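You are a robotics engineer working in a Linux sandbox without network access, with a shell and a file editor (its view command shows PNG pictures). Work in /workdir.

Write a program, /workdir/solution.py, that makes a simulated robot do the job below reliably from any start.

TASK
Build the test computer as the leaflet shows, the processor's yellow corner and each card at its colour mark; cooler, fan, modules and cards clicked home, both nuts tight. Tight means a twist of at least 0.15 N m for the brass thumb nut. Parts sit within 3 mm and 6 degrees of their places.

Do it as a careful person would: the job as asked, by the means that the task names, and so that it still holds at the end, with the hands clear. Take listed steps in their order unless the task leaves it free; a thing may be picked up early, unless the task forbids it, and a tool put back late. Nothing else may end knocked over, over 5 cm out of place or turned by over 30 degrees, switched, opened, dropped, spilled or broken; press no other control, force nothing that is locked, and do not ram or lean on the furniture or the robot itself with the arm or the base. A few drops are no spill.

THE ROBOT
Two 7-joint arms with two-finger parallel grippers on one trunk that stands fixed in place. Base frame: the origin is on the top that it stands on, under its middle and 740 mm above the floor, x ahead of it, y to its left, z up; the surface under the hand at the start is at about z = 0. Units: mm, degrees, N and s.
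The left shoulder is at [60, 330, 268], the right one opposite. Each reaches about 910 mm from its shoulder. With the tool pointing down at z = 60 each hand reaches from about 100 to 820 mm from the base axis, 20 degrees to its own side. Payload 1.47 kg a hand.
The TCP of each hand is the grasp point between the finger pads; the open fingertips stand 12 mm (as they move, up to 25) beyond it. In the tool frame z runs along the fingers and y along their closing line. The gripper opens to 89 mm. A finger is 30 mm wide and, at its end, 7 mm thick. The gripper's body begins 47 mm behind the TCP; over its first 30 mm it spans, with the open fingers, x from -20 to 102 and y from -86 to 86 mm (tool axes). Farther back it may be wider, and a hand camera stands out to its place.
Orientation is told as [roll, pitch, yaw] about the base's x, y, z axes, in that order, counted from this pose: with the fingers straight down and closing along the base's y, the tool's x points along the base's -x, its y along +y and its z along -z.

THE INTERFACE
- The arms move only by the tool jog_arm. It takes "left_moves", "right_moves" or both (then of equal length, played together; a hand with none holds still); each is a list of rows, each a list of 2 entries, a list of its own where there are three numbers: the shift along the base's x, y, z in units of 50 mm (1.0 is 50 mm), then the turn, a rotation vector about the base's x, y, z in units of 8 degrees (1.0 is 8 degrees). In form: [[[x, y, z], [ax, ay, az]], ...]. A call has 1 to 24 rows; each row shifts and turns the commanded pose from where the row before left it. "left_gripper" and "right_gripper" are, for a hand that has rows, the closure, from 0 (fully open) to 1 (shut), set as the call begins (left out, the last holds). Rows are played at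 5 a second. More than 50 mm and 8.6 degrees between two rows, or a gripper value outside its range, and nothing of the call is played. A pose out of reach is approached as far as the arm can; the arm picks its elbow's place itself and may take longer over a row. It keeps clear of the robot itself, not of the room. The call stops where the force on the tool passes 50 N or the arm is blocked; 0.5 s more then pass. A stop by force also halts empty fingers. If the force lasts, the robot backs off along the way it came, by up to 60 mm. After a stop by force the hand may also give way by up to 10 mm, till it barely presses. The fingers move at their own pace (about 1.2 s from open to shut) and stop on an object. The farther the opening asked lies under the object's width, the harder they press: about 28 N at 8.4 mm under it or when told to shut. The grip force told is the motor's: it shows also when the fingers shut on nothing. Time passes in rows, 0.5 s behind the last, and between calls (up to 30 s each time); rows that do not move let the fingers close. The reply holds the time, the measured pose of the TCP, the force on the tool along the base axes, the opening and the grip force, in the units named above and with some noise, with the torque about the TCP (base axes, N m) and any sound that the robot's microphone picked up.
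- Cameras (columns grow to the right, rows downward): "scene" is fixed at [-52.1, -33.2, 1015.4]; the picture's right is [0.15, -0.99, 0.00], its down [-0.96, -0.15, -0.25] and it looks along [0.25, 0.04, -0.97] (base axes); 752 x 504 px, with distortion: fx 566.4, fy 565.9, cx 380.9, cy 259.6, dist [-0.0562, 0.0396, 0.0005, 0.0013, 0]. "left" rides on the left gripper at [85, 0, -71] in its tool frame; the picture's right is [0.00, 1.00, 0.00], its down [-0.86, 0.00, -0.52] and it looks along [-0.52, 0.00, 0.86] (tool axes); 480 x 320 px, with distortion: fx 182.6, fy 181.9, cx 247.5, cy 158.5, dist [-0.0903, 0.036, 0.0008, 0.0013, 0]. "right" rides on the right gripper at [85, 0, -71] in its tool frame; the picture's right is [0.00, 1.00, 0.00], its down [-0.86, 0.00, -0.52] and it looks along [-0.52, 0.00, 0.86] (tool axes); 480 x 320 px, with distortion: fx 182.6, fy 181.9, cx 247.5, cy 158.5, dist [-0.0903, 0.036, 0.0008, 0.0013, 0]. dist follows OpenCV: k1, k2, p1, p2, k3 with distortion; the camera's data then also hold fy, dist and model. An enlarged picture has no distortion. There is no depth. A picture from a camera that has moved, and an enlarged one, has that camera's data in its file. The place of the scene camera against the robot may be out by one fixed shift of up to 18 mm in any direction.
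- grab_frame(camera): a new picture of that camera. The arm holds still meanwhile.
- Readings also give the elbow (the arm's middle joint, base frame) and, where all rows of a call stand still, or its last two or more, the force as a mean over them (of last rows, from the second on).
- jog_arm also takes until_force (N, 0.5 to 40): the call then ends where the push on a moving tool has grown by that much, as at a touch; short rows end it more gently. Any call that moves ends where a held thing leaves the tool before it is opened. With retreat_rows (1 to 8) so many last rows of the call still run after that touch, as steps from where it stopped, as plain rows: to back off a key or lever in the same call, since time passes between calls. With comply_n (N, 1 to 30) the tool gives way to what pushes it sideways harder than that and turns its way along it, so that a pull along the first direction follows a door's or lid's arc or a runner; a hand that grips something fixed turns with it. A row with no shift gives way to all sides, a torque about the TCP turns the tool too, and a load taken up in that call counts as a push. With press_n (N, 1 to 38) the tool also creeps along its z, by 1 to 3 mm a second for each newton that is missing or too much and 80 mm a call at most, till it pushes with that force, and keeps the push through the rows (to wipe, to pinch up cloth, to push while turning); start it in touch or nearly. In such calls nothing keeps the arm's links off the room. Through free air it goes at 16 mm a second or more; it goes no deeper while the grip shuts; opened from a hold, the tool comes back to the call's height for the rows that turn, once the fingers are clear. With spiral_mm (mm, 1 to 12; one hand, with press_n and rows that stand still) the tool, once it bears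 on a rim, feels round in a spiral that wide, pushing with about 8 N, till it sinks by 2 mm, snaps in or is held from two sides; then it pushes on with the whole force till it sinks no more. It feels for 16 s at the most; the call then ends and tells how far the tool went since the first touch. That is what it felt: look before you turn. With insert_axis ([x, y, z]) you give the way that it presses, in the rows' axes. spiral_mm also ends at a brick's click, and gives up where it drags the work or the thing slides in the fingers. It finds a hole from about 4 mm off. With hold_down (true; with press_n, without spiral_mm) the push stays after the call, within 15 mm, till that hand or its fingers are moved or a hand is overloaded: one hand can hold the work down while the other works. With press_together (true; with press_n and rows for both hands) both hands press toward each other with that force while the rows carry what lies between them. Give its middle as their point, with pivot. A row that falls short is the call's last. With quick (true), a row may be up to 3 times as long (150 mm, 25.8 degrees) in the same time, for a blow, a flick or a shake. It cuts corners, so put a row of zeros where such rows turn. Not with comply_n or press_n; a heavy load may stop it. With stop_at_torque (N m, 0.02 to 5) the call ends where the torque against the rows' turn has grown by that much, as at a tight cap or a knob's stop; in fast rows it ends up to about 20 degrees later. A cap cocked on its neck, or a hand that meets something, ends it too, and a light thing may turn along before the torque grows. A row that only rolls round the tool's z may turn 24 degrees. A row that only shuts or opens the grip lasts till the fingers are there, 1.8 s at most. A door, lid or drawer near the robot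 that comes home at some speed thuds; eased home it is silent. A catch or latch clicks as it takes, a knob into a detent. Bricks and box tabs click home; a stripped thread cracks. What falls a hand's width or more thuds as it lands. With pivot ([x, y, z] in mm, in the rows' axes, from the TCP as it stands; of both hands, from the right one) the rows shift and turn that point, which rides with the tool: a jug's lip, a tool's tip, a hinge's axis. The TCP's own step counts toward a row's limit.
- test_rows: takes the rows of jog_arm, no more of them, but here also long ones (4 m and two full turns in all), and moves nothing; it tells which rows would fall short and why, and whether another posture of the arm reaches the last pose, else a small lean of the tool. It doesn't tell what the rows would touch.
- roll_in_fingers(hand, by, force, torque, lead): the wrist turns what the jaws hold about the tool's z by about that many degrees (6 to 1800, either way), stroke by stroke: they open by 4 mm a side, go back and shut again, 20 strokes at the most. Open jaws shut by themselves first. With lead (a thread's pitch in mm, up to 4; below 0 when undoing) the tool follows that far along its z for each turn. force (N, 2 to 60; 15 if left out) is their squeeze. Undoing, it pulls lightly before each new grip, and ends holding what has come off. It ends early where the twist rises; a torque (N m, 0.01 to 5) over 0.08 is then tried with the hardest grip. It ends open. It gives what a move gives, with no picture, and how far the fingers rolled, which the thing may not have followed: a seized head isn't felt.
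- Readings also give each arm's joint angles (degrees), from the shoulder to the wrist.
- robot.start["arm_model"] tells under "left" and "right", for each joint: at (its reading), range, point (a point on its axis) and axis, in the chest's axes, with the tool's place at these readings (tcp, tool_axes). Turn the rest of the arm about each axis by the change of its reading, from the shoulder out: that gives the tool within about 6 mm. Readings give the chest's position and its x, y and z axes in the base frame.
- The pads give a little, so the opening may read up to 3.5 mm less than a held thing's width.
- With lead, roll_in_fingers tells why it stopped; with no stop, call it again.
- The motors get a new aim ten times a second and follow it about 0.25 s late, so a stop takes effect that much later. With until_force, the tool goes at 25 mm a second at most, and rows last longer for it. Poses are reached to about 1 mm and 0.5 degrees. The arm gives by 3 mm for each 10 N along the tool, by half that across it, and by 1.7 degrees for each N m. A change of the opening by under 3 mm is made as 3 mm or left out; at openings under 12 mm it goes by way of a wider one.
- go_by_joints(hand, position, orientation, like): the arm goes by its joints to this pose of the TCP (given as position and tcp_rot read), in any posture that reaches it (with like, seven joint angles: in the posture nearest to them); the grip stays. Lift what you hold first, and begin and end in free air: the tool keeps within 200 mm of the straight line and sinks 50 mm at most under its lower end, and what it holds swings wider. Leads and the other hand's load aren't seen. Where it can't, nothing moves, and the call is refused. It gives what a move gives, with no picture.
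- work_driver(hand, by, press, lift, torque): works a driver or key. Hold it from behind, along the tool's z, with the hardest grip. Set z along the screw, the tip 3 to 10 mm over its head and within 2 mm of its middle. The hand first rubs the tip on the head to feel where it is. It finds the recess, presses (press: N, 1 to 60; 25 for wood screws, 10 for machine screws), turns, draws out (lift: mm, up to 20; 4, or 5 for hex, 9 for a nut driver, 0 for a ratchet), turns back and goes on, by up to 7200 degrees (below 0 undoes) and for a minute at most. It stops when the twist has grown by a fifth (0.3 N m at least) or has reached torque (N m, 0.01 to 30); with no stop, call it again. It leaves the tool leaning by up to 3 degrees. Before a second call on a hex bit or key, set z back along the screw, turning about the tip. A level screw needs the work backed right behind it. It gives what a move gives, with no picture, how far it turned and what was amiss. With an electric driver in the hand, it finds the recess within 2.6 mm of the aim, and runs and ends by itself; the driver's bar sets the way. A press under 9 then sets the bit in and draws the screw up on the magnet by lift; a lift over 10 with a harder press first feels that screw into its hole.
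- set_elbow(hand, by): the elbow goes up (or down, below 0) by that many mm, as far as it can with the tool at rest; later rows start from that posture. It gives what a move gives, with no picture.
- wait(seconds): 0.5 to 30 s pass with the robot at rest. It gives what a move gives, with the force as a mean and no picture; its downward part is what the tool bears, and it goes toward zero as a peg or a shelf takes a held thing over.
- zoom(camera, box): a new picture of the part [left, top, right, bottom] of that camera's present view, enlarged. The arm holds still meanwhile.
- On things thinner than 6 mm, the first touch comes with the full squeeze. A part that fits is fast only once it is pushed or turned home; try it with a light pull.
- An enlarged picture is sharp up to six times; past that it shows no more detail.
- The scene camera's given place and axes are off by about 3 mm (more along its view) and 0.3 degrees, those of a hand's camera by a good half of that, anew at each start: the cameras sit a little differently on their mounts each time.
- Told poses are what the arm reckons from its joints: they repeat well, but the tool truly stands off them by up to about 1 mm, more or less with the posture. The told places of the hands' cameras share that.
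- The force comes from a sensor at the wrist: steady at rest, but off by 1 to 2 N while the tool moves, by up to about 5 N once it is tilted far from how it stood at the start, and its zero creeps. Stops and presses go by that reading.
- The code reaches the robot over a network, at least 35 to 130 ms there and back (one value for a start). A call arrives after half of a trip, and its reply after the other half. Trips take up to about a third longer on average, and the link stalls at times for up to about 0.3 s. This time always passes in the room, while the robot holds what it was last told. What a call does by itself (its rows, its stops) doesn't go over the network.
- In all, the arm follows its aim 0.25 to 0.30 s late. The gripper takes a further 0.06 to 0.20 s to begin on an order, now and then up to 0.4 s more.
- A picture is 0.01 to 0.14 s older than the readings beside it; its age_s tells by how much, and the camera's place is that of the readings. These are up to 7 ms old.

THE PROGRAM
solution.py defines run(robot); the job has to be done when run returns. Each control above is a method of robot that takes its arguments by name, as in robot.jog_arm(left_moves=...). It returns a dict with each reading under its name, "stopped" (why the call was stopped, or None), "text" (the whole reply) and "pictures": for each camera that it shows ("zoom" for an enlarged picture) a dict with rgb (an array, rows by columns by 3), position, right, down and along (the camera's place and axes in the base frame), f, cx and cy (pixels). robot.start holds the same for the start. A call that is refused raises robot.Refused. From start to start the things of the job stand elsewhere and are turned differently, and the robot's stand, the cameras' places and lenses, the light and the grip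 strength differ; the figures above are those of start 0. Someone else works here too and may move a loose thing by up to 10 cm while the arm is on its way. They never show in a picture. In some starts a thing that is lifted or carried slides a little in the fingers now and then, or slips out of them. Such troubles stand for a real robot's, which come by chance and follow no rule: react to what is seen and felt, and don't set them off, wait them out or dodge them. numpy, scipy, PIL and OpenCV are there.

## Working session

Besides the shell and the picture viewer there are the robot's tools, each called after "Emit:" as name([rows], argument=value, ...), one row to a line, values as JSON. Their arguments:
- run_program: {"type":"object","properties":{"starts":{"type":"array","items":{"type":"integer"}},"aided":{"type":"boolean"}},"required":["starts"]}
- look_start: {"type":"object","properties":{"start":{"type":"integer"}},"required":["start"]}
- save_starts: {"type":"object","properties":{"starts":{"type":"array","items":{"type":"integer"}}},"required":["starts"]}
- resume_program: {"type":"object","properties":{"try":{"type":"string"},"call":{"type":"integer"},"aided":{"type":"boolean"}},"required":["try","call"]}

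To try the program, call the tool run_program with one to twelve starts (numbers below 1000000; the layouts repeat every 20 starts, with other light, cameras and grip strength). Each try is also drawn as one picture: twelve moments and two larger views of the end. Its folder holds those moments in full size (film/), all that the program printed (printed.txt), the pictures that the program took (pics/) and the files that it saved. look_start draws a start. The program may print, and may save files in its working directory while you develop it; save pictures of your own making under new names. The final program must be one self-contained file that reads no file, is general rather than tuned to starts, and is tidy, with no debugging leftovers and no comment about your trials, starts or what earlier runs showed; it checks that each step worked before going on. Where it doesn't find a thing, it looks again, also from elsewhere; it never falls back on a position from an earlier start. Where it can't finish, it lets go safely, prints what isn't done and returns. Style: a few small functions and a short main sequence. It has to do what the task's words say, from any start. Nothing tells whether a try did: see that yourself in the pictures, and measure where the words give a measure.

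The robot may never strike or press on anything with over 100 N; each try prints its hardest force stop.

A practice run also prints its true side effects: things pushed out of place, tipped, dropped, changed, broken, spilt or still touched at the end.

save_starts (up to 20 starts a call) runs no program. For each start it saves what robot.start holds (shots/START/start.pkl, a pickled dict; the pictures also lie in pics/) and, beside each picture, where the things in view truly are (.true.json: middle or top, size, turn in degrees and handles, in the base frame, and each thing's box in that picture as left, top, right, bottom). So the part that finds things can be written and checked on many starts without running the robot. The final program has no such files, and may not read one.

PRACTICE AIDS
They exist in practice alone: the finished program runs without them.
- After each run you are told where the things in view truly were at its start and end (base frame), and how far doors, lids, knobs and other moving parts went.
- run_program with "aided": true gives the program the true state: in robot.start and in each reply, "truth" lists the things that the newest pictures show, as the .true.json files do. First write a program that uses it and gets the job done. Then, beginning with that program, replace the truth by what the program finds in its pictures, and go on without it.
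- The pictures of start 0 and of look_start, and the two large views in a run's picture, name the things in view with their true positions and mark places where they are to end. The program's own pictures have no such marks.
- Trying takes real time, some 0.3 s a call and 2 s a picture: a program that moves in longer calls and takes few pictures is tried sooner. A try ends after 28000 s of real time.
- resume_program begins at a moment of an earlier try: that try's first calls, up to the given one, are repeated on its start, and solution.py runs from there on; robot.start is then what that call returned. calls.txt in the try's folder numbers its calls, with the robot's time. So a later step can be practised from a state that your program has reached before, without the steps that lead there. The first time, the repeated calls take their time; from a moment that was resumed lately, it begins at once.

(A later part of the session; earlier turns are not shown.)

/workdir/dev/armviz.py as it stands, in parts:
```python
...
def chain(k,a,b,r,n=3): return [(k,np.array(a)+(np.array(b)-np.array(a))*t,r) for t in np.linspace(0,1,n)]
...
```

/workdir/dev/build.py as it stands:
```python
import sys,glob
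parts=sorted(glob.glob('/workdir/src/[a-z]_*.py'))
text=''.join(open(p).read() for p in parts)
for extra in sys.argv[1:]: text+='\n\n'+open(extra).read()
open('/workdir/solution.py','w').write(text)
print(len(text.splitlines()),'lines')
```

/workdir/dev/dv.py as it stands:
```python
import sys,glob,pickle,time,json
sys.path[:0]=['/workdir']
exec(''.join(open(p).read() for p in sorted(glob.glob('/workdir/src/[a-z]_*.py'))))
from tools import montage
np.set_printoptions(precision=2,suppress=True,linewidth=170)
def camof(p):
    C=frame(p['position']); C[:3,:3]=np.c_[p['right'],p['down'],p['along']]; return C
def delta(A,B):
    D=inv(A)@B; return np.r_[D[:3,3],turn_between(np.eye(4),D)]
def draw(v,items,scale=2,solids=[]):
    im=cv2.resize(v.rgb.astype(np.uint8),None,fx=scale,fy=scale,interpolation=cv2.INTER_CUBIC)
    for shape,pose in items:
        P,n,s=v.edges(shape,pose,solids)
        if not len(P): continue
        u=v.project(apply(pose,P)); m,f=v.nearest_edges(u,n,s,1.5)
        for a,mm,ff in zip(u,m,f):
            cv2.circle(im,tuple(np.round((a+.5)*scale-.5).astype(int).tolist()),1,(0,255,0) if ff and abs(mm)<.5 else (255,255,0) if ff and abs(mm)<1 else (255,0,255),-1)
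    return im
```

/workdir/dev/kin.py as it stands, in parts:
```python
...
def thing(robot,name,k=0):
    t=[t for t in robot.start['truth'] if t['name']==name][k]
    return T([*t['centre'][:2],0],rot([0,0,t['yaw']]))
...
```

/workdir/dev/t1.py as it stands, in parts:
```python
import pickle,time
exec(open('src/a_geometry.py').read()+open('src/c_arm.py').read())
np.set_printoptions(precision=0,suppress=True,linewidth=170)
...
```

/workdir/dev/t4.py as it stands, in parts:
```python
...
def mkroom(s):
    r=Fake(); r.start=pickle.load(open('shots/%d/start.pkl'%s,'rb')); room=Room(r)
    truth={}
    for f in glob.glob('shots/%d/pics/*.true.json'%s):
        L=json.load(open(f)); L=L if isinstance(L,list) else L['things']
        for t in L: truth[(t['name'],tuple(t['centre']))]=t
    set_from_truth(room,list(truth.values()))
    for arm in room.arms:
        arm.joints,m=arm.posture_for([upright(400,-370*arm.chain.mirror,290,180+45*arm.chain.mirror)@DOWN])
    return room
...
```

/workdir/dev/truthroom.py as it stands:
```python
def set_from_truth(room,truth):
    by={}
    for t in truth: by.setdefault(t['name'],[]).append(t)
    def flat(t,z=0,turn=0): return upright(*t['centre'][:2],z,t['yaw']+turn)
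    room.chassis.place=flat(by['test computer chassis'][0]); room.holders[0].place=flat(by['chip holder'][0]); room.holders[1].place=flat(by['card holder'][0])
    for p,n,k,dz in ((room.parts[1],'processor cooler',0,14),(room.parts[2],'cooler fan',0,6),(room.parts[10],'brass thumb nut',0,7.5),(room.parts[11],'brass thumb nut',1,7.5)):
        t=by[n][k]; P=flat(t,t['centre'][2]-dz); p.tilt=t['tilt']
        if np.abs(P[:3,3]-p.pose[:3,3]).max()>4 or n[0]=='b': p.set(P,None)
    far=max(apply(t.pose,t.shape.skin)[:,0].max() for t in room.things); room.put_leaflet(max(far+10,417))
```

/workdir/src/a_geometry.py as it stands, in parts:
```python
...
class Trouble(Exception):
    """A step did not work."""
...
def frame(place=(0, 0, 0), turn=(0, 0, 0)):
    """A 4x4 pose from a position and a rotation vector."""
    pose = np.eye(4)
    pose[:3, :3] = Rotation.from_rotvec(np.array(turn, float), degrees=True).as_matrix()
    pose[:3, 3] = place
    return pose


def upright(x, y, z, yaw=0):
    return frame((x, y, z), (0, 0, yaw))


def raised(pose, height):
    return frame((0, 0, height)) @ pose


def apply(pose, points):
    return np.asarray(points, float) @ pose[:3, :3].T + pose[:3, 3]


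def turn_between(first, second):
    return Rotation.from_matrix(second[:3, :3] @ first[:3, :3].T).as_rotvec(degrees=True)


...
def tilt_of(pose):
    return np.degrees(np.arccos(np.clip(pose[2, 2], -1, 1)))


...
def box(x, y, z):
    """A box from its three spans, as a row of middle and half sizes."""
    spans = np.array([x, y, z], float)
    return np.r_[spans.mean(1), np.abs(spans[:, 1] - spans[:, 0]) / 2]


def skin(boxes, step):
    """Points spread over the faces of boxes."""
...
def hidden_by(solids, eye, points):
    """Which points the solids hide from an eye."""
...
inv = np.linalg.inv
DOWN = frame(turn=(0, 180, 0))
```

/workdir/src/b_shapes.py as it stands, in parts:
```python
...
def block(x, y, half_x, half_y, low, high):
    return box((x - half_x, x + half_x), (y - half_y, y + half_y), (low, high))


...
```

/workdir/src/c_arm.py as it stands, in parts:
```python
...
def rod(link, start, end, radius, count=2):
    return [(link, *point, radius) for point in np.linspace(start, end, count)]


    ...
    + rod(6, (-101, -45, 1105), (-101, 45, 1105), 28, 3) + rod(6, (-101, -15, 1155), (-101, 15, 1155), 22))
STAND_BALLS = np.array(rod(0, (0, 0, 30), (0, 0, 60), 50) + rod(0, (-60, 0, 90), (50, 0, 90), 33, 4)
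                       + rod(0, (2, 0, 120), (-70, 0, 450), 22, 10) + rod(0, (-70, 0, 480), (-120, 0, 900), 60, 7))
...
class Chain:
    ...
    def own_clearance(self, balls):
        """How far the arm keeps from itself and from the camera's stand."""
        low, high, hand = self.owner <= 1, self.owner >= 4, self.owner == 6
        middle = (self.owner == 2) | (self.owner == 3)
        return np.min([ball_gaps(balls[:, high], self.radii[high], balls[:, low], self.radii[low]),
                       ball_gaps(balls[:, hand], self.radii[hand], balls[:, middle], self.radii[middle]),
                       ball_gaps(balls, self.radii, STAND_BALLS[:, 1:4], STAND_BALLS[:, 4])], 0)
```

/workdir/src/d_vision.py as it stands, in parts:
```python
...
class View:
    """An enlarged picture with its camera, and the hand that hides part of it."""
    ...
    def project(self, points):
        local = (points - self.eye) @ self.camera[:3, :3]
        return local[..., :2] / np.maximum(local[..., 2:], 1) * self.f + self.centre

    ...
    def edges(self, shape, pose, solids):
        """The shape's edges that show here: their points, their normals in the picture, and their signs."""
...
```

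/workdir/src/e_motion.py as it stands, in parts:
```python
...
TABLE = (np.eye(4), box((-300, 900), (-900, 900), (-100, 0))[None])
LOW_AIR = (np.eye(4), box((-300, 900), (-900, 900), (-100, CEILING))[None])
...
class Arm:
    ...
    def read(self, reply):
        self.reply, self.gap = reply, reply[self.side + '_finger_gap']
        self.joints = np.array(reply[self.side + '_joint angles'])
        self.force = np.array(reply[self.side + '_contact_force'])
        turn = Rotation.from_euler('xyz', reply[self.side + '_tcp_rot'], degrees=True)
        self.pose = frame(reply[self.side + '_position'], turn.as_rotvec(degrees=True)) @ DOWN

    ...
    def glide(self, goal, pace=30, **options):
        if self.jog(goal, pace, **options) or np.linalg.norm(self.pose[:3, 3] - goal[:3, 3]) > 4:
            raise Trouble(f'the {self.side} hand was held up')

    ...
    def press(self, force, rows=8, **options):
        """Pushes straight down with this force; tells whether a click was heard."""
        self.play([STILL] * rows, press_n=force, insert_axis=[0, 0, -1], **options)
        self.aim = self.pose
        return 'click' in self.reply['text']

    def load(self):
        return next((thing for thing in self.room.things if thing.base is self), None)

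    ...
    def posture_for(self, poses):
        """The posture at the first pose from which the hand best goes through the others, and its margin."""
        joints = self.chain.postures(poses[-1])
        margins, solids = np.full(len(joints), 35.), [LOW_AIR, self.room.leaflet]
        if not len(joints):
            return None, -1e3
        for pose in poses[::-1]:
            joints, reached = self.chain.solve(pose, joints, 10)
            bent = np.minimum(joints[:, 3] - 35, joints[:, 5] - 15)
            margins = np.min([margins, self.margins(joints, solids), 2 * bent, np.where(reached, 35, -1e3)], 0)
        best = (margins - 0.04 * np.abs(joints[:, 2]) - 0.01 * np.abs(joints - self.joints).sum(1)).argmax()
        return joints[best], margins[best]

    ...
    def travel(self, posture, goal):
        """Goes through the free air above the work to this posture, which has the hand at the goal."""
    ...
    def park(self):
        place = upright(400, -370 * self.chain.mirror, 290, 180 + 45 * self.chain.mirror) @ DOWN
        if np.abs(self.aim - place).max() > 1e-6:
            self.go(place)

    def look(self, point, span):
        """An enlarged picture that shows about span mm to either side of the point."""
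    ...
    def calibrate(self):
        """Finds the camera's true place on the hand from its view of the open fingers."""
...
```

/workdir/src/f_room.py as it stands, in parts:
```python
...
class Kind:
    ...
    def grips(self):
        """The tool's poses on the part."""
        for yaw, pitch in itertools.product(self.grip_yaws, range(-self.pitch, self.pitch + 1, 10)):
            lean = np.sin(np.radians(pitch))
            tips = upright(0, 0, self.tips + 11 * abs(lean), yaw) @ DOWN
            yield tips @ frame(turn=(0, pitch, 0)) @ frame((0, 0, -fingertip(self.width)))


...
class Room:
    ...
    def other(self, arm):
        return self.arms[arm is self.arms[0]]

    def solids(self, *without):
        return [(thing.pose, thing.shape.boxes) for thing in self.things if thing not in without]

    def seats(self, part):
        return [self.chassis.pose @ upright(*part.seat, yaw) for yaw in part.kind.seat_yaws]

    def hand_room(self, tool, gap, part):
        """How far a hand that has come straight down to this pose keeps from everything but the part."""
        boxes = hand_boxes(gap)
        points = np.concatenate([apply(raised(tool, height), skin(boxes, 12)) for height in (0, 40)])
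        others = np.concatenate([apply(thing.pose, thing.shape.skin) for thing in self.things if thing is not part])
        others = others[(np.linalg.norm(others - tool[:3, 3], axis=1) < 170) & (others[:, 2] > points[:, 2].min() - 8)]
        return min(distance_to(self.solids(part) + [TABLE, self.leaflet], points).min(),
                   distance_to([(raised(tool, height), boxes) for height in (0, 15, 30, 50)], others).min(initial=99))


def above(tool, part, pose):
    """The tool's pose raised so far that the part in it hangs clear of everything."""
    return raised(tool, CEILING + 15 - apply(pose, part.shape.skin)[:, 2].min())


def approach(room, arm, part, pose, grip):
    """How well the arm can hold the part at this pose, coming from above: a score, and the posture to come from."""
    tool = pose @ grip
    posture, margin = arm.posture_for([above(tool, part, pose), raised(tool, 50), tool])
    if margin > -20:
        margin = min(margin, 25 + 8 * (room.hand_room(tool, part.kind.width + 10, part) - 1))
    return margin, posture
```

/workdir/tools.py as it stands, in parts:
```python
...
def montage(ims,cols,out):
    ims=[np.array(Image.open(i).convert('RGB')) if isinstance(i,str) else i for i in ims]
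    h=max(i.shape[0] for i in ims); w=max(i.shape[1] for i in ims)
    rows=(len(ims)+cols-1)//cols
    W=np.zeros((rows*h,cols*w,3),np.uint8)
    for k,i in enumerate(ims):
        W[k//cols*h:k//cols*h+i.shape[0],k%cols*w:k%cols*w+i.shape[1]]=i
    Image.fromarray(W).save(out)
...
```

View /workdir/v/a.png

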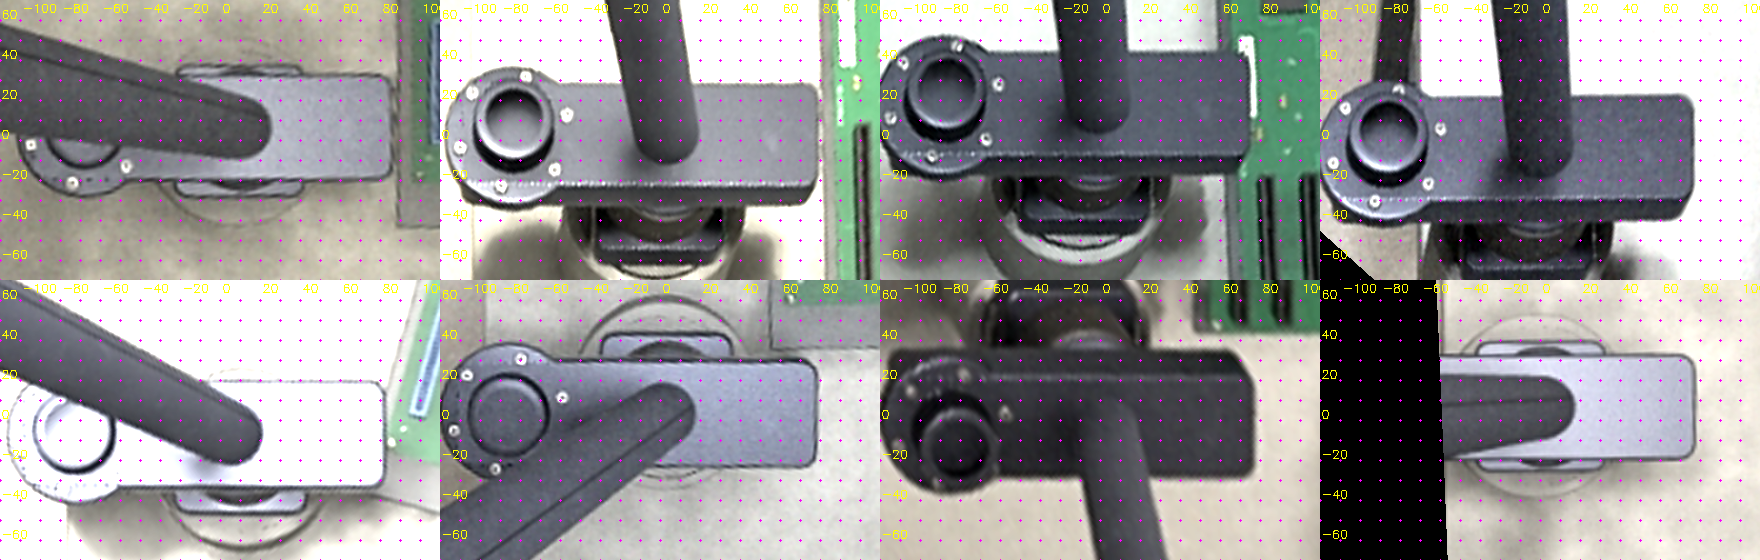

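```bash
cd /workdir; python3 - <<'E'
s=open('src/c_arm.py').read()
a=s.index('STAND_BALLS = '); b=s.index('WALL_Y')
s=s[:a]+'''POLE_BALLS = np.array(rod(0, (2, 0, 120), (-70, 0, 450), 20, 12) + rod(0, (-70, 0, 480), (-120, 0, 900), 45, 8))
STAND = (np.eye(4), np.array([box((-112, 83), (-30, 30), (82, 110)), block(0, 0, 42, 42, 0, 82)]))
'''+s[b:]
s=s.replace("STAND_BALLS[:, 1:4], STAND_BALLS[:, 4]","POLE_BALLS[:, 1:4], POLE_BALLS[:, 4]").replace("from the camera's stand","from the camera's pole")
open('src/c_arm.py','w').write(s)
s=open('src/e_motion.py').read()
s=s.replace("margins, solids = np.full(len(joints), 35.), [LOW_AIR, self.room.leaflet]","margins, solids = np.full(len(joints), 35.), [STAND, self.room.leaflet] + self.room.solids()[:1]")
s=s.replace("place = upright(400, -370 * self.chain.mirror, 290, 180 + 45 * self.chain.mirror) @ DOWN","place = upright(345, -350 * self.chain.mirror, 500, 180) @ DOWN")
open('src/e_motion.py','w').write(s)
s=open('src/f_room.py').read()
s=s.replace("[TABLE, self.leaflet]","[TABLE, STAND, self.leaflet]")
open('src/f_room.py','w').write(s)
for f in ('dev/t3.py','dev/t4.py'):
    s=open(f).read().replace("upright(400,-370*arm.chain.mirror,290,180+45*arm.chain.mirror)","upright(345,-350*arm.chain.mirror,500,180)"); open(f,'w').write(s)
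E
export OMP_NUM_THREADS=1 OPENBLAS_NUM_THREADS=1; (timeout 550 python3 dev/t3.py 0 1 2 3 4 5 6 7 8 9 > /tmp/a.txt 2>&1 &  timeout 550 python3 dev/t3.py 10 11 12 13 14 15 16 17 18 19 > /tmp/b.txt 2>&1; wait); cat /tmp/a.txt /tmp/b.txt
```

```text
0 13s pro L25/30 | coo L35/35 | fan L35/35 | reg L5/12p10 | mem R21/35p30 | mem R12/35p30 | red L32/35p10 | blu L35/35p10 | gre R26/35 | cla L32/35p10 | nut R-9/35 | nut L-16/35
1 13s pro R35/35 | coo R32/35 | fan R35/35p10 | reg R35/35 | mem L32/35 | mem R32/33p20 | red L10/10 | blu L0/17 | gre R23/35 | cla R30/35p20 | nut L5/-7 | nut L35/27
2 10s pro R35/35 | coo R32/35p20 | fan R25/35 | reg R35/35 | mem L27/34 | mem L32/34 | red L35/35 | blu L35/35 | gre L35/35 | cla R35/35 | nut L-5/35 | nut R13/35
3 9s pro R32/29 | coo L35/34 | fan R33/35 | reg R35/35 | mem L32/34 | mem L35/35 | red L35/35 | blu L35/35 | gre L35/35 | cla R34/35 | nut R5/35 | nut R10/35
4 10s pro R35/28 | coo R31/32 | fan R26/35 | reg R-3/-34p30 | mem R32/35p20 | mem R35/35p30 | red L35/35 | blu L35/35 | gre L35/35 | cla R35/35 | nut L-14/35 | nut R11/35
5 8s pro R34/33 | coo R31/35 | fan R35/35p10 | reg R35/35 | mem L32/32 | mem R32/35p20 | red L30/35 | blu L30/35 | gre L29/35 | cla R35/35p10 | nut L-41/35 | nut L35/35
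6 10s pro R31/32 | coo R33/33 | fan L35/35 | reg R35/35 | mem L32/32 | mem R35/-16p30 | red L32/20 | blu L32/35 | gre L30/35 | cla L26/35 | nut L-6/35 | nut L33/35
7 11s pro R28/34 | coo R28/35 | fan R28/35 | reg L35/25p10 | mem R35/7p30 | mem R35/6p30 | red L31/35p10 | blu L26/35p10 | gre L35/35p20 | cla L35/35p20 | nut L24/35 | nut L35/35
8 no truth 'card holder'
9 11s pro R30/25 | coo R27/33 | fan R25/35 | reg R-4/35 | mem L32/35p10 | mem L35/35p10 | red L35/35 | blu R31/35 | gre R35/35 | cla R35/35p10 | nut R-4/-6 | nut R18/35
10 no truth list index out of range
11 10s pro R33/35 | coo L35/35 | fan R27/35 | reg R35/35 | mem R35/35p20 | mem R35/35p30 | red L24/35 | blu L28/35 | gre L35/35 | cla R35/35 | nut R-13/35 | nut R14/35
12 10s pro R31/35 | coo R30/35 | fan R34/35 | reg R35/35 | mem R35/33p10 | mem R35/16p10 | red L26/25p10 | blu L35/35p20 | gre L30/35p20 | cla R27/35p10 | nut L6/35 | nut L30/35
13 12s pro R30/35 | coo R35/35 | fan L35/35 | reg R24/35 | mem L35/35 | mem R35/35p20 | red L35/15 | blu L26/33 | gre L25/35 | cla R35/35p10 | nut L-10/2 | nut L18/35
14 10s pro R34/35 | coo R31/35 | fan R35/35p10 | reg R35/35 | mem L32/35 | mem R32/35p20 | red L35/35 | blu L35/35 | gre L35/35 | cla L35/35 | nut R-2/35 | nut L3/35
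15 10s pro R35/34 | coo L35/35 | fan R27/35 | reg R35/35 | mem L28/35 | mem L33/35 | red L34/35 | blu L35/35 | gre L34/35 | cla R35/35 | nut L12/35 | nut R8/35
16 8s pro R33/35 | coo L35/35 | fan R26/35 | reg R35/35 | mem L29/35 | mem L20/35 | red L27/35 | blu L31/35 | gre L35/35 | cla R35/35 | nut R13/35 | nut R14/35
17 11s pro L35/33 | coo R35/33 | fan R26/35p10 | reg R35/14p10 | mem R35/35p30 | mem R30/35p30 | red L35/35p20 | blu R23/35 | gre R35/35 | cla R35/35 | nut R13/35 | nut R-21/35
18 9s pro R35/29 | coo L35/35 | fan R27/35 | reg R35/35 | mem R35/35p30 | mem L30/35 | red L35/35 | blu L35/35 | gre L35/35 | cla R35/35 | nut L-13/35 | nut R23/35
19 9s pro L35/35 | coo L35/34 | fan R32/35 | reg R35/35 | mem L29/35 | mem L35/35 | red L33/35 | blu L33/35 | gre L35/35 | cla R35/35 | nut L11/35 | nut R13/35
```

```bash
cd /workdir; cat > src/h_skills.py <<'E'


# ---------------------------------------------------------------- skills

def measure(room, thing, views, doubt, least=0.5):
    """Corrects the thing's pose from the views; tells whether it was there."""
    pose, share = fit(thing.shape, views, thing.pose, doubt, room.solids(thing))
    if share >= least:
        thing.set(pose, thing.base)
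    return share >= least


def lower(arm, goal):
    arm.glide(goal, until_force=8)


def choose_grip(room, part):
    """The arm and the grip that leave most room both where the part is and where it goes."""
    best = -1e3, None, None
    for grip in sorted(part.kind.grips(), key=lambda grip: round(tilt_of(grip @ DOWN))):
        for arm in room.arms:
            cost = 0.5 * tilt_of(grip @ DOWN) + 0.02 * abs(part.pose[1, 3] - arm.chain.points[0, 1])
            if 30 - cost > best[0]:
                score = min(approach(room, arm, part, part.pose, grip)[0], 30) - cost
                if score > best[0]:
                    score = min(score, best_seat(room, arm, part, grip)[0] - cost)
                    best = max(best, (score, arm, grip), key=lambda choice: choice[0])
    return best[1:]


def best_seat(room, arm, part, grip):
    return max(((*approach(room, arm, part, seat, grip), k) for k, seat in enumerate(room.seats(part))),
               key=lambda choice: choice[0])


def pick(room, part):
    arm, grip = choose_grip(room, part)
    room.other(arm).park()
    width, shape = part.kind.width, part.shape
    hover = above(part.pose @ grip, part, part.pose)
    arm.travel(approach(room, arm, part, part.pose, grip)[1], hover)
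    arm.grip(width + 10)
    arm.glide(hover @ frame((0, 35 * (width < 5), 0)))
    views = [arm.look(apply(part.pose, shape.middle), shape.radius + 20)]
    if not measure(room, part, views, (3, 3, 0.7, 0.5, 0.5, 3)):
        raise Trouble(f'the {part.name} is not where it was')
    arm.glide(above(part.pose @ grip, part, part.pose))
    lower(arm, raised(part.pose @ grip, shape.skin[:, 2].max() - part.kind.tips + 12))
    views.append(arm.look(apply(part.pose, shape.middle), shape.radius + 5))
    if not measure(room, part, views[width > 5:], (1.5, 1.5, 1, 0.5, 0.5, 1.5)):
        raise Trouble(f'the {part.name} is not where it was')
    arm.glide(raised(part.pose @ grip, shape.skin[:, 2].max() - part.kind.tips + 4))
    lower(arm, part.pose @ grip)
    arm.grip(0)
    if abs(arm.gap - width) > 1.2:
        raise Trouble(f'the fingers missed the {part.name}')
    offset = (inv(arm.pose) @ part.pose @ grip)[:3, 3] * (1, 0, 1)
    part.base, part.place = arm, frame(offset) @ inv(grip)
    arm.glide(raised(arm.aim, 15), 4)
    arm.glide(above(arm.aim, part, part.pose))
    return arm


def put(room, arm, part):
    kind = part.kind
    _, posture, turn = best_seat(room, arm, part, inv(part.place))

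    def seated():
        return room.seats(part)[turn] @ inv(part.place)

    arm.travel(posture, above(seated(), part, room.seats(part)[turn]))
    for span, doubt, height in ((130, 3, kind.entry + 14), (75, 1, kind.entry + 3)):
        view = arm.look(room.seats(part)[turn][:3, 3], span)
        if kind.width > 5:
            measure(room, part, [view], (1.5, 0.3, 1.5, 0.3, 1.5, 0.3))
        if not measure(room, room.chassis, [view], (doubt, doubt, 0.7, 0.15, 0.15, doubt / 2)):
            raise Trouble('the chassis is not where it was')
        arm.glide(frame((0, 0, arm.aim[2, 3] - seated()[2, 3])) @ seated())
        lower(arm, raised(seated(), height))
    arm.jog(raised(seated(), -2), 2, until_force=4)
    print('touch at', arm.pose[2, 3] - seated()[2, 3])
    if kind.clicks:
        for force in (10, 20, 30, 38):
            click = arm.press(force)
            print('press', force, click, arm.pose[2, 3] - seated()[2, 3])
            if click:
                break
    if kind.shape is NUT:
        arm.call('roll_in_fingers', hand=arm.side, by=1800, force=15, torque=0.25, lead=1)
        arm.call('roll_in_fingers', hand=arm.side, by=1800, force=15, torque=0.25, lead=1)
        arm.aim = arm.pose
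    arm.grip(kind.width + 8)
    part.set(room.seats(part)[turn], room.chassis)
    arm.glide(raised(arm.aim, 45), 8)
    arm.glide(raised(arm.aim, max(CEILING + 42 - arm.aim[2, 3], 0)) @ frame((0, 35 * (kind.width < 5), 0)))
    view = arm.look(apply(part.pose, part.shape.middle), part.shape.radius + 40)
    measure(room, room.chassis, [view], (1, 1, 0.7, 0.15, 0.15, 0.5))
    measure(room, part, [view], (1.5, 1.5, 2, 1, 1, 1))
E
cat > dev/log.py <<'E'
import pickle as _pk, time as _tm, traceback as _tb
np.set_printoptions(precision=2,suppress=True,linewidth=170)
_STD=('clock','left_','right_','chest')
class Log:
    def __init__(s,robot): s._r=robot; s.start=robot.start; s.Refused=robot.Refused; s.n=0; s.truth=robot.start.get('truth')
    def __getattr__(s,name):
        def call(**k):
            try: r=getattr(s._r,name)(**k)
            except s._r.Refused as e: print('  REFUSED',name,e); raise
            s.n+=1; _G['n']=s.n
            if r.get('truth'): s.truth=r['truth']
            side=k.get('hand') or ('left' if 'left_moves' in k else 'right' if 'right_moves' in k else None)
            if side:
                extra=[l for l in r['text'].split('\n') if l and not l.startswith(_STD)]
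                o={a:b for a,b in k.items() if not a.endswith('_moves') and a not in('hand','position','orientation','like','insert_axis')}
                o={a.split('_')[-1]:(round(b,2) if isinstance(b,float) else b) for a,b in o.items()}
                print('  #%d %.0fs %s %s %s p%s r%s F%s g%.1f/%.0f q%s %s'%(s.n,r['clock'],name[:3],side[0],o or '',r[side+'_position'],r[side+'_tcp_rot'],r[side+'_contact_force'],r[side+'_finger_gap'],r[side+'_grasp_force'],[round(x) for x in r[side+'_joint angles']] if name[0]!='j' else '',' | '.join(extra)[:400]))
            return r
        return call
_G={'n':0,'fits':[]}
_measure=measure
def measure(room,thing,views,doubt,*a,**k):
    P=thing.pose.copy(); t=_tm.time(); sol=room.solids(thing); ok=_measure(room,thing,views,doubt,*a,**k); D=inv(P)@thing.pose
    print('  measure#%d'%len(_G['fits']),thing.name,ok,'share %.2f'%_G['share'],np.r_[D[:3,3],turn_between(np.eye(4),D)],'%.1fs'%(_tm.time()-t))
    _G['fits'].append(dict(name=thing.name,n=_G['n'],held=isinstance(thing.base,Arm),prior=P,pose=_G['pose'],doubt=doubt,solids=sol,views=[_keep(v) for v in views]))
    return ok
def _keep(v):
    if not hasattr(v,'_d'): v._d=dict(rgb=v.rgb.astype(np.uint8),f=v.f,cx=v.centre[0],cy=v.centre[1],camera=v.camera,hand=v.hand)
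    return v._d
_fit=fit
def fit(*a,**k):
    r=_fit(*a,**k); _G['pose'],_G['share']=r[:2]; return r
def _save(): _pk.dump(_G['fits'],open('fits.pkl','wb'))
E
cat > dev/x2.py <<'E'
def run(robot):
    robot=Log(robot)
    try:
        room=Room(robot); tr={}
        for arm in room.arms: print(arm.calibrate(), arm.mount[:3,3]-arm.told_mount[:3,3])
        set_from_truth(room,robot.start['truth'])
        for arm in room.arms: arm.park()
        for part in room.parts:
            print('==',part.name)
            arm=pick(room,part); put(room,arm,part)
        for arm in room.arms: arm.park()
    except Exception: _tb.print_exc()
    _save(); print('\n'*40)
E
python3 dev/build.py dev/log.py dev/truthroom.py dev/x2.py
```

```text
897 lines
```

Emit:
run_program(starts=[3], aided=true)

```text
start 3: the program ran to its end; ended at 17 s after 13 calls; force stops 0; side effects: none; picture: runs/012_start3/film.png
truly, at the start (base frame, mm): test computer chassis middle [267.0, 17.0, 59.0], turned 156.0 degrees; processor middle [333.0, -198.0, 22.0], turned -87.0 degrees; clamp bar middle [325.0, 250.0, 23.0], turned -22.0 degrees; processor cooler middle [406.0, -210.0, 35.0], turned -87.0 degrees; cooler fan middle [336.0, -270.0, 20.0], turned -87.0 degrees; regulator module middle [407.0, -320.0, 33.0], turned -87.0 degrees; memory module middle [279.0, -226.0, 28.0], turned -87.0 degrees; memory module middle [247.0, -227.0, 28.0], turned -87.0 degrees; video card middle [375.0, 377.0, 52.0], turned -112.0 degrees; sound card middle [359.0, 335.0, 52.0], turned -112.0 degrees; modem card middle [342.0, 293.0, 52.0], turned -112.0 degrees; brass thumb nut middle [363.0, -362.0, 10.0], turned -175.0 degrees; brass thumb nut middle [296.0, -333.0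, 18.0], turned -97.0 degrees; computer leaflet middle [610.0, 14.0, 133.0], turned -88.0 degrees; chip holder middle [346.0, -258.0, 14.0], turned -87.0 degrees; card holder middle [353.0, 314.0, 14.0], turned -112.0 degrees
truly, at the end (base frame, mm): test computer chassis middle [267.0, 17.0, 59.0], turned 156.0 degrees; processor middle [333.0, -198.0, 22.0], turned -87.0 degrees; clamp bar middle [325.0, 250.0, 23.0], turned -22.0 degrees; processor cooler middle [406.0, -210.0, 35.0], turned -87.0 degrees; cooler fan middle [336.0, -270.0, 20.0], turned -87.0 degrees; regulator module middle [407.0, -320.0, 33.0], turned -87.0 degrees; memory module middle [279.0, -226.0, 28.0], turned -87.0 degrees; memory module middle [247.0, -227.0, 28.0], turned -87.0 degrees; video card middle [375.0, 377.0, 52.0], turned -112.0 degrees; sound card middle [359.0, 335.0, 52.0], turned -112.0 degrees; modem card middle [342.0, 293.0, 52.0], turned -112.0 degrees; brass thumb nut middle [363.0, -362.0, 10.0], turned -175.0 degrees; brass thumb nut middle [296.0, -333.0, 18.0], turned -97.0 degrees; chip holder middle [346.0, -258.0, 14.0], turned -87.0 degrees; computer leaflet middle [610.0, 14.0, 133.0], turned -88.0 degrees
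True [-0.22 -0.39 -0.08]
True [0.31 0.02 1.34]
  #5 3s go_ r  p[410.8, -374.0, 408.7] r[2.4, 0.4, -94.6] F[0.4, 0.2, 0.0] g88.9/0 q[36, -29, -30, 110, -14, 93, -78] head pan, tilt: [4.3, 64.0]
  #6 5s go_ r  p[345.0, -350.2, 499.8] r[0.1, 0.3, 179.8] F[0.2, 0.1, 0.1] g88.9/0 q[-4, -27, 0, 96, 0, 110, -4] head pan, tilt: [4.3, 64.0]
  #7 7s go_ l  p[442.6, 237.8, 394.8] r[-0.2, -0.4, 90.1] F[0.0, 0.0, 0.0] g88.9/0 q[15, -15, -1, 105, -1, 90, -76] head pan, tilt: [4.3, 64.0]
  #8 9s go_ l  p[344.6, 349.9, 499.9] r[0.0, 0.0, -179.9] F[0.2, -0.2, -0.5] g88.9/0 q[-4, -26, 0, 96, 0, 111, -4] head pan, tilt: [4.3, 64.0]
== processor
  #9 11s go_ r  p[362.8, -207.9, 354.4] r[-3.1, -1.7, 144.9] F[0.0, 0.3, -0.5] g88.9/0 q[-14, -34, 24, 124, 16, 87, 40] head pan, tilt: [4.3, 64.0]
  #10 13s go_ r  p[333.1, -198.6, 166.2] r[0.0, -0.2, 92.9] F[0.1, 0.0, 0.4] g88.9/0 q[-24, -42, 46, 153, 33, 63, 85] head pan, tilt: [4.3, 64.0]
  #11 15s jog r {'gripper': 0.38} p[333.1, -198.6, 166.2] r[0.0, -0.2, 92.9] F[0.2, -0.2, 0.1] g54.9/0 q right joints allow a turn about the tool's z of: [110.0, -340.0] | head pan, tilt: [4.3, 64.0]
  #12 17s jog r  p[333.1, -198.6, 166.2] r[0.0, -0.2, 92.9] F[0.1, 0.5, 0.2] g54.9/0 q right joints allow a turn about the tool's z of: [110.0, -340.0] | head pan, tilt: [4.3, 64.0]
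  measure#0 processor False share 0.00 [0. 0. 0. 0. 0. 0.] 0.0s
Traceback (most recent call last):
  File "solution.py", line 894, in run
    arm=pick(room,part); put(room,arm,part)
  File "solution.py", line 784, in pick
    raise Trouble(f'the {part.name} is not where it was')
<run_path>.Trouble: the processor is not where it was
```

```bash
cd /workdir; cat runs/012_start3/printed.txt | grep -v '^$' | cut -c1-260 | head -90
```

```text
True [-0.22 -0.39 -0.08]
True [0.31 0.02 1.34]
  #5 3s go_ r  p[410.8, -374.0, 408.7] r[2.4, 0.4, -94.6] F[0.4, 0.2, 0.0] g88.9/0 q[36, -29, -30, 110, -14, 93, -78] head pan, tilt: [4.3, 64.0]
  #6 5s go_ r  p[345.0, -350.2, 499.8] r[0.1, 0.3, 179.8] F[0.2, 0.1, 0.1] g88.9/0 q[-4, -27, 0, 96, 0, 110, -4] head pan, tilt: [4.3, 64.0]
  #7 7s go_ l  p[442.6, 237.8, 394.8] r[-0.2, -0.4, 90.1] F[0.0, 0.0, 0.0] g88.9/0 q[15, -15, -1, 105, -1, 90, -76] head pan, tilt: [4.3, 64.0]
  #8 9s go_ l  p[344.6, 349.9, 499.9] r[0.0, 0.0, -179.9] F[0.2, -0.2, -0.5] g88.9/0 q[-4, -26, 0, 96, 0, 111, -4] head pan, tilt: [4.3, 64.0]
== processor
  #9 11s go_ r  p[362.8, -207.9, 354.4] r[-3.1, -1.7, 144.9] F[0.0, 0.3, -0.5] g88.9/0 q[-14, -34, 24, 124, 16, 87, 40] head pan, tilt: [4.3, 64.0]
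  #10 13s go_ r  p[333.1, -198.6, 166.2] r[0.0, -0.2, 92.9] F[0.1, 0.0, 0.4] g88.9/0 q[-24, -42, 46, 153, 33, 63, 85] head pan, tilt: [4.3, 64.0]
  #11 15s jog r {'gripper': 0.38} p[333.1, -198.6, 166.2] r[0.0, -0.2, 92.9] F[0.2, -0.2, 0.1] g54.9/0 q right joints allow a turn about the tool's z of: [110.0, -340.0] | head pan, tilt: [4.3, 64.0]
  #12 17s jog r  p[333.1, -198.6, 166.2] r[0.0, -0.2, 92.9] F[0.1, 0.5, 0.2] g54.9/0 q right joints allow a turn about the tool's z of: [110.0, -340.0] | head pan, tilt: [4.3, 64.0]
  measure#0 processor False share 0.00 [0. 0. 0. 0. 0. 0.] 0.0s
Traceback (most recent call last):
  File "solution.py", line 894, in run
    arm=pick(room,part); put(room,arm,part)
  File "solution.py", line 784, in pick
    raise Trouble(f'the {part.name} is not where it was')
<run_path>.Trouble: the processor is not where it was
```

```bash
cd /workdir; sed -i "s/print('\\\\n'\*40)/print(' '*3000+'.')/" dev/x2.py; tail -1 dev/x2.py; python3 - <<'E'
s=open('/workdir/dev/log.py').read()
s=s.replace("_STD=('clock','left_','right_','chest')","_STD=('clock','left_','right_','chest','head pan','left joints allow','right joints allow')")
open('/workdir/dev/log.py','w').write(s)
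E
cat >> dev/dv.py <<'E'
SH={'chassis':CHASSIS,'processor':PROCESSOR,'cooler':COOLER,'fan':FAN,'regulator':REGULATOR,'memory':MEMORY,'card':CARD,'clamp':BAR,'nut':NUT,'chip holder':CHIP_HOLDER,'card holder':CARD_HOLDER}
def shape_of(n): return SH[n] if n in SH else next(SH[k] for k in n.split() if k in SH)
def viewof(d): return View(d,d['camera'],d['hand'])
def fits(run): return pickle.load(open(glob.glob('/workdir/runs/%s/fits.pkl'%run)[0],'rb'))
E
cat > dev/show.py <<'E'
from dv import *
F=fits(sys.argv[1]); ims=[]; args=sys.argv[2:]; refit='refit' in args; scale=2 if 'big' in args else 1
for k in [int(a) for a in args if a.lstrip('-').isdigit()]:
    f=F[k]; V=[viewof(d) for d in f['views']]; sh=shape_of(f['name']); pose=f['pose']
    if refit: pose,q=fit(sh,V,f['prior'],f['doubt'],f['solids'])[:2]; print(k,f['name'],q,delta(f['prior'],pose))
    for v in V:
        im=draw(v,[(sh,pose)],scale,f['solids']); cv2.putText(im,'%d %s'%(k,f['name']),(3,14),0,.5,(255,255,0),1); ims.append(im)
montage(ims,min(len(ims),3 if scale==1 else 2),'v/a.png')
E
python3 dev/show.py 012_start3 0 refit; python3 - <<'E'
import sys; sys.path.insert(0,'/workdir/dev')
from dv import *
f=fits('012_start3')[0]; v=viewof(f['views'][0]); P=apply(f['prior'],PROCESSOR.edges[:,:3]); print(v.project(P)[:3],v.eye,[hidden_by([s],v.eye,P).sum() for s in f['solids']+v.hand+[(f['prior'],PROCESSOR.boxes)]],len(P))
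E
```

```text
    _save(); print(' '*3000+'.')
0 processor 0.0 [0. 0. 0. 0. 0. 0.]
[[293.87 223.28]
 [298.36 219.39]
 [302.88 215.49]] [ 338.07 -283.56  236.28] [np.int64(0), np.int64(0), np.int64(0), np.int64(0), np.int64(0), np.int64(0), np.int64(0), np.int64(0), np.int64(0), np.int64(0), np.int64(0), np.int64(0), np.int64(0), np.int64(0), np.int64(238), np.int64(29)] 238
```

```bash
cd /workdir; sed -i 's/(enter < 1) \& (leave > 0)/(enter < 1) \& (enter > 0)/' src/a_geometry.py; python3 dev/show.py 012_start3 0 refit; python3 dev/build.py dev/log.py dev/truthroom.py dev/x2.py
```

```text
0 processor 0.752 [-0.68  0.81 -1.49  0.04 -0.67 -0.96]
897 lines
```

Emit:
run_program(starts=[3], aided=true)

```text
start 3: the program ran to its end; ended at 111 s after 62 calls; force stops 0; side effects: none; picture: runs/013_start3/film.png
truly, at the start (base frame, mm): test computer chassis middle [267.0, 17.0, 59.0], turned 156.0 degrees; processor middle [333.0, -198.0, 22.0], turned -87.0 degrees; clamp bar middle [325.0, 250.0, 23.0], turned -22.0 degrees; processor cooler middle [406.0, -210.0, 35.0], turned -87.0 degrees; cooler fan middle [336.0, -270.0, 20.0], turned -87.0 degrees; regulator module middle [407.0, -320.0, 33.0], turned -87.0 degrees; memory module middle [279.0, -226.0, 28.0], turned -87.0 degrees; memory module middle [247.0, -227.0, 28.0], turned -87.0 degrees; video card middle [375.0, 377.0, 52.0], turned -112.0 degrees; sound card middle [359.0, 335.0, 52.0], turned -112.0 degrees; modem card middle [342.0, 293.0, 52.0], turned -112.0 degrees; brass thumb nut middle [363.0, -362.0, 10.0], turned -175.0 degrees; brass thumb nut middle [296.0, -333.0, 18.0], turned -97.0 degrees; computer leaflet middle [610.0, 14.0, 133.0], turned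 -88.0 degrees; chip holder middle [346.0, -258.0, 14.0], turned -87.0 degrees; card holder middle [353.0, 314.0, 14.0], turned -112.0 degrees
truly, at the end (base frame, mm): test computer chassis middle [267.0, 17.0, 59.0], turned 156.0 degrees; processor middle [206.0, 17.0, 26.0], turned 156.0 degrees; clamp bar middle [325.0, 250.0, 23.0], turned -22.0 degrees; processor cooler middle [205.0, 17.0, 42.0], turned 156.0 degrees; cooler fan middle [336.0, -270.0, 20.0], turned -87.0 degrees; regulator module middle [407.0, -320.0, 33.0], turned -87.0 degrees; memory module middle [279.0, -226.0, 28.0], turned -87.0 degrees; memory module middle [247.0, -227.0, 28.0], turned -87.0 degrees; video card middle [375.0, 377.0, 52.0], turned -112.0 degrees; sound card middle [359.0, 335.0, 52.0], turned -112.0 degrees; modem card middle [342.0, 293.0, 52.0], turned -112.0 degrees; brass thumb nut middle [296.0, -333.0, 18.0], turned -97.0 degrees; chip holder middle [346.0, -258.0, 14.0], turned -87.0 degrees; card holder middle [353.0, 314.0, 14.0], turned -112.0 degrees; computer leaflet middle [610.0, 14.0, 133.0], turned -88.0 degrees
                                                                                                                                                                                                                                                                                                                                                                                                                                                                                                                                                                                                                                                                                                                                                                                                                                                                                                                                                                                                                                                                                                                                                                                                                                                                                             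                                                                                                                                                                                                                                                                                                                                                                                                                                                                                                                                                                                                                                                                                                                                                                                                                                                                                                                                                                                                                                                                                                                                                                                                                                                                                                     .
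```

```bash
cd /workdir; cat runs/013_start3/printed.txt | grep -v '^ *\.*$' | cut -c1-260 | head -100
```

```text
True [-0.14 -0.43 -0.16]
True [0.32 0.02 1.33]
  #5 3s go_ r  p[410.7, -374.3, 408.2] r[2.5, 0.2, -94.4] F[0.3, 0.0, 0.0] g88.9/0 q[36, -29, -30, 111, -14, 93, -78] 
  #6 5s go_ r  p[345.3, -350.2, 499.9] r[0.1, 0.0, 180.0] F[0.4, 0.1, -0.2] g88.9/0 q[-4, -26, 0, 96, 0, 111, -4] 
  #7 7s go_ l  p[442.9, 238.3, 395.1] r[-0.1, -0.3, 90.0] F[-0.2, 0.0, 0.0] g88.9/0 q[15, -15, -1, 105, -1, 90, -76] 
  #8 9s go_ l  p[344.5, 350.3, 500.6] r[0.1, 0.3, -179.8] F[-0.2, 0.1, 0.2] g88.9/0 q[-4, -27, 0, 96, 0, 110, -4] 
== processor
  #9 11s go_ r  p[363.0, -208.3, 354.4] r[-3.2, -1.5, 144.8] F[0.0, 0.0, -0.1] g88.9/0 q[-14, -34, 24, 124, 16, 87, 40] 
  #10 13s go_ r  p[332.6, -198.2, 166.5] r[0.2, 0.1, 93.1] F[0.2, -0.1, 0.1] g88.9/0 q[-23, -41, 46, 153, 32, 63, 86] 
  #11 15s jog r {'gripper': 0.38} p[332.6, -198.1, 166.5] r[0.1, 0.1, 93.2] F[0.2, 0.2, 0.2] g54.9/0 q 
  #12 17s jog r  p[332.6, -198.1, 166.5] r[0.1, 0.1, 93.2] F[0.4, 0.1, 0.1] g54.9/0 q 
  measure#0 processor True share 0.78 [-0.77  0.81 -1.36  0.07 -0.63 -0.88] 0.2s
  #14 18s jog r  p[333.6, -198.1, 166.4] r[0.1, 0.6, 92.1] F[0.2, 0.2, 0.1] g54.9/0 q 
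  #15 23s jog r {'force': 8} p[333.6, -197.7, 58.5] r[0.1, 0.6, 92.2] F[0.3, 0.1, 0.2] g54.9/0 q 
  measure#1 processor True share 0.78 [-2.13  0.45 -1.53 -0.06 -0.34  0.29] 0.2s
  #17 25s jog r  p[333.7, -194.9, 49.1] r[0.1, 1.1, 92.6] F[0.2, 0.0, 0.1] g54.9/0 q 
  #18 26s jog r {'force': 8} p[334.0, -194.9, 40.7] r[0.1, 1.1, 92.6] F[0.2, 0.0, 0.3] g54.9/0 q 
  #19 29s jog r {'gripper': 1.0} p[334.0, -194.9, 40.8] r[0.1, 1.1, 92.6] F[0.4, -0.1, 0.6] g44.7/27 q 
  #20 31s jog r  p[333.7, -195.1, 55.8] r[0.1, 1.1, 92.6] F[0.2, -0.2, -0.4] g44.7/27 q 
  #21 32s jog r  p[334.1, -195.4, 167.1] r[0.1, 1.1, 92.6] F[0.4, 0.1, -0.5] g44.7/28 q 
  #22 35s go_ r  p[294.1, -84.2, 166.3] r[1.4, -0.6, -145.9] F[-0.3, -0.1, -0.2] g44.7/27 q[-6, -32, 51, 146, 27, 59, -10] 
  #23 38s go_ r  p[206.3, 16.3, 167.0] r[0.0, -0.1, -23.9] F[0.1, 0.0, -0.1] g44.7/28 q[9, -24, 56, 141, 24, 56, -108] 
  measure#2 processor True share 0.72 [ 0.89  0.3   1.66  0.06 -0.46 -0.06] 0.2s
  measure#3 chassis True share 0.83 [ 0.99 -1.24 -0.03 -0.06 -0.01  0.39] 0.3s
  #25 39s jog r  p[205.9, 17.4, 166.7] r[0.3, -0.6, -23.5] F[0.1, 0.1, 0.1] g44.7/27 q 
  #26 44s jog r {'force': 8} p[206.8, 17.1, 63.4] r[0.2, -0.6, -23.6] F[0.2, 0.4, 0.1] g44.7/28 q 
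  measure#4 processor True share 0.74 [ 0.29  0.01  0.43  0.1  -0.2  -0.14] 0.2s
  measure#5 chassis True share 0.90 [ 0.22  0.42 -0.   -0.01  0.13 -0.11] 0.2s
  #28 46s jog r  p[206.9, 17.2, 63.4] r[0.3, -0.6, -23.6] F[0.3, 0.2, -0.1] g44.7/27 q 
  #29 48s jog r {'force': 8} p[206.0, 16.7, 51.8] r[0.3, -0.6, -23.6] F[0.2, -0.1, 0.0] g44.7/27 q 
  #30 49s jog r {'force': 4} p[206.4, 17.7, 50.7] r[0.3, -0.6, -23.6] F[0.0, 0.0, 0.1] g44.7/28 q stopped in row 3 (right hand): the force on the tool changed by as much as was asked; the commanded pose now lies on the row's line, as far along as the tool got
touch at 5.23761778919895
  #31 50s jog r {'gripper': 0.4} p[206.5, 17.7, 50.7] r[0.3, -0.6, -23.6] F[0.2, 0.0, 0.2] g52.8/0 q 
  #32 53s jog r  p[206.1, 17.4, 95.9] r[0.0, -0.9, -23.6] F[0.0, 0.3, 0.1] g52.8/0 q 
  #33 54s jog r  p[205.7, 17.3, 169.8] r[0.0, -0.8, -23.6] F[0.4, 0.2, -0.1] g52.8/0 q 
  measure#6 chassis True share 0.95 [-0.26 -0.42  0.13 -0.05  0.01  0.06] 0.2s
  measure#7 processor True share 0.75 [ 0.03 -0.11  0.4   0.32 -1.27 -0.58] 0.2s
== cooler
  #35 58s go_ r  p[329.2, -72.2, 198.7] r[-0.4, 2.5, -145.2] F[0.3, -0.1, 0.0] g52.8/0 q[14, -21, 28, 141, 12, 56, -1] 
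  #36 61s go_ r  p[405.7, -209.2, 184.6] r[-0.2, 0.0, 92.9] F[0.0, 0.0, 0.0] g52.8/0 q[18, -17, 1, 142, 0, 55, 106] 
  #37 62s jog r {'gripper': 0.3} p[405.8, -209.5, 184.6] r[-0.2, 0.0, 92.9] F[0.1, 0.0, 0.1] g61.6/0 q 
  #38 64s jog r  p[405.8, -209.5, 184.6] r[-0.2, 0.0, 92.9] F[0.3, 0.0, -0.1] g61.6/0 q 
  measure#8 cooler True share 0.66 [ 0.64  0.74 -0.07 -0.02 -0.17 -0.56] 0.2s
  #40 65s jog r  p[405.8, -210.8, 184.4] r[-0.2, 0.0, 92.4] F[0.3, 0.2, 0.0] g61.6/0 q 
  #41 70s jog r {'force': 8} p[406.2, -210.4, 93.2] r[0.0, 0.0, 92.4] F[0.2, -0.1, 0.2] g61.6/0 q 
  measure#9 cooler True share 0.74 [ 0.17 -0.17  0.04 -0.12 -0.01  0.17] 0.3s
  #43 71s jog r  p[406.2, -210.5, 84.7] r[0.0, 0.0, 92.4] F[0.1, 0.1, -0.1] g61.6/0 q 
  #44 74s jog r {'force': 8} p[405.9, -210.7, 53.2] r[0.0, 0.0, 92.4] F[-0.3, 0.2, 0.1] g61.6/0 q 
  #45 77s jog r {'gripper': 1.0} p[405.9, -210.7, 53.4] r[0.0, -0.1, 92.4] F[-0.2, 0.1, 0.4] g52.0/27 q 
  #46 78s jog r  p[405.8, -210.8, 68.8] r[0.1, 0.0, 92.4] F[0.3, 0.1, -1.3] g52.0/27 q 
  #47 80s jog r  p[406.0, -210.6, 184.6] r[0.0, 0.0, 92.4] F[0.4, 0.1, -0.9] g52.0/27 q 
  #48 83s go_ r  p[330.6, -75.6, 184.5] r[0.0, 0.1, -145.8] F[0.1, -0.1, -1.1] g52.0/28 q[40, -16, 3, 141, 1, 55, 8] 
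  #49 86s go_ r  p[204.4, 17.7, 184.6] r[0.3, -0.3, -23.7] F[0.2, 0.5, -1.1] g52.0/27 q[66, -15, 2, 140, 0, 55, -89] 
  measure#10 cooler True share 0.67 [ 0.21  0.1   0.24 -0.03 -0.24 -0.01] 0.2s
  measure#11 chassis True share 0.73 [-0.05  0.15  0.21 -0.01  0.    0.1 ] 0.2s
  #51 87s jog r  p[204.5, 17.6, 184.3] r[0.2, -0.2, -23.8] F[0.1, 0.3, -0.8] g52.0/27 q 
  #52 92s jog r {'force': 8} p[205.0, 17.2, 83.7] r[0.2, -0.3, -23.8] F[0.3, 0.1, -0.9] g52.0/27 q 
  measure#12 cooler True share 0.56 [-0.05 -0.    0.16 -0.    0.32 -0.04] 0.2s
  measure#13 chassis True share 0.95 [ 0.38  0.29 -0.36  0.01 -0.03 -0.18] 0.2s
  #54 94s jog r  p[205.0, 17.3, 83.8] r[0.2, -0.2, -23.8] F[0.2, 0.3, -0.7] g52.0/27 q 
  #55 95s jog r {'force': 8} p[204.9, 17.2, 72.3] r[0.2, -0.3, -23.8] F[0.5, 0.2, -0.6] g52.0/27 q 
  #56 97s jog r {'force': 4} p[204.9, 17.5, 62.0] r[0.2, -0.2, -23.8] F[0.4, 0.0, 0.2] g52.0/27 q stopped in row 8 (right hand): the force on the tool changed by as much as was asked; the commanded pose now lies on the row's line, as far along as the tool got
touch at 1.5770790407683393
  #57 100s jog r {'n': 10} p[204.9, 17.8, 61.8] r[0.0, -0.1, -23.7] F[-1.5, -4.6, 10.4] g52.0/27 q 
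press 10 False 1.3770790407683364
  #58 102s jog r {'n': 20} p[204.9, 17.9, 61.7] r[-0.1, -0.1, -23.7] F[-3.0, -7.7, 18.2] g52.0/27 q 
press 20 False 1.277079040768342
  #59 104s jog r {'n': 30} p[204.6, 17.6, 54.8] r[-0.1, -0.2, -23.7] F[-4.3, -11.2, 25.9] g52.0/28 q heard: snap
press 30 False -5.622920959231664
  #60 106s jog r {'n': 38} p[204.7, 17.7, 53.3] r[-0.6, -0.1, -23.7] F[-5.6, -14.0, 35.5] g52.0/28 q 
press 38 False -7.122920959231664
  #61 108s jog r {'gripper': 0.33} p[204.7, 17.6, 53.3] r[-0.7, -0.1, -23.7] F[0.1, 0.3, 0.1] g59.5/0 q 
  #62 110s jog r  p[204.6, 17.5, 84.1] r[0.2, -0.1, -23.7] F[0.3, 0.3, 0.1] g59.5/0 q 
Traceback (most recent call last):
  File "solution.py", line 894, in run
    arm=pick(room,part); put(room,arm,part)
                         ~~~^^^^^^^^^^^^^^^
  File "solution.py", line 832, in put
    arm.glide(raised(arm.aim, 45), 8)
    ~~~~~~~~~^^^^^^^^^^^^^^^^^^^^^^^^
  File "solution.py", line 531, in glide
    raise Trouble(f'the {self.side} hand was held up')
<run_path>.Trouble: the right hand was held up
```

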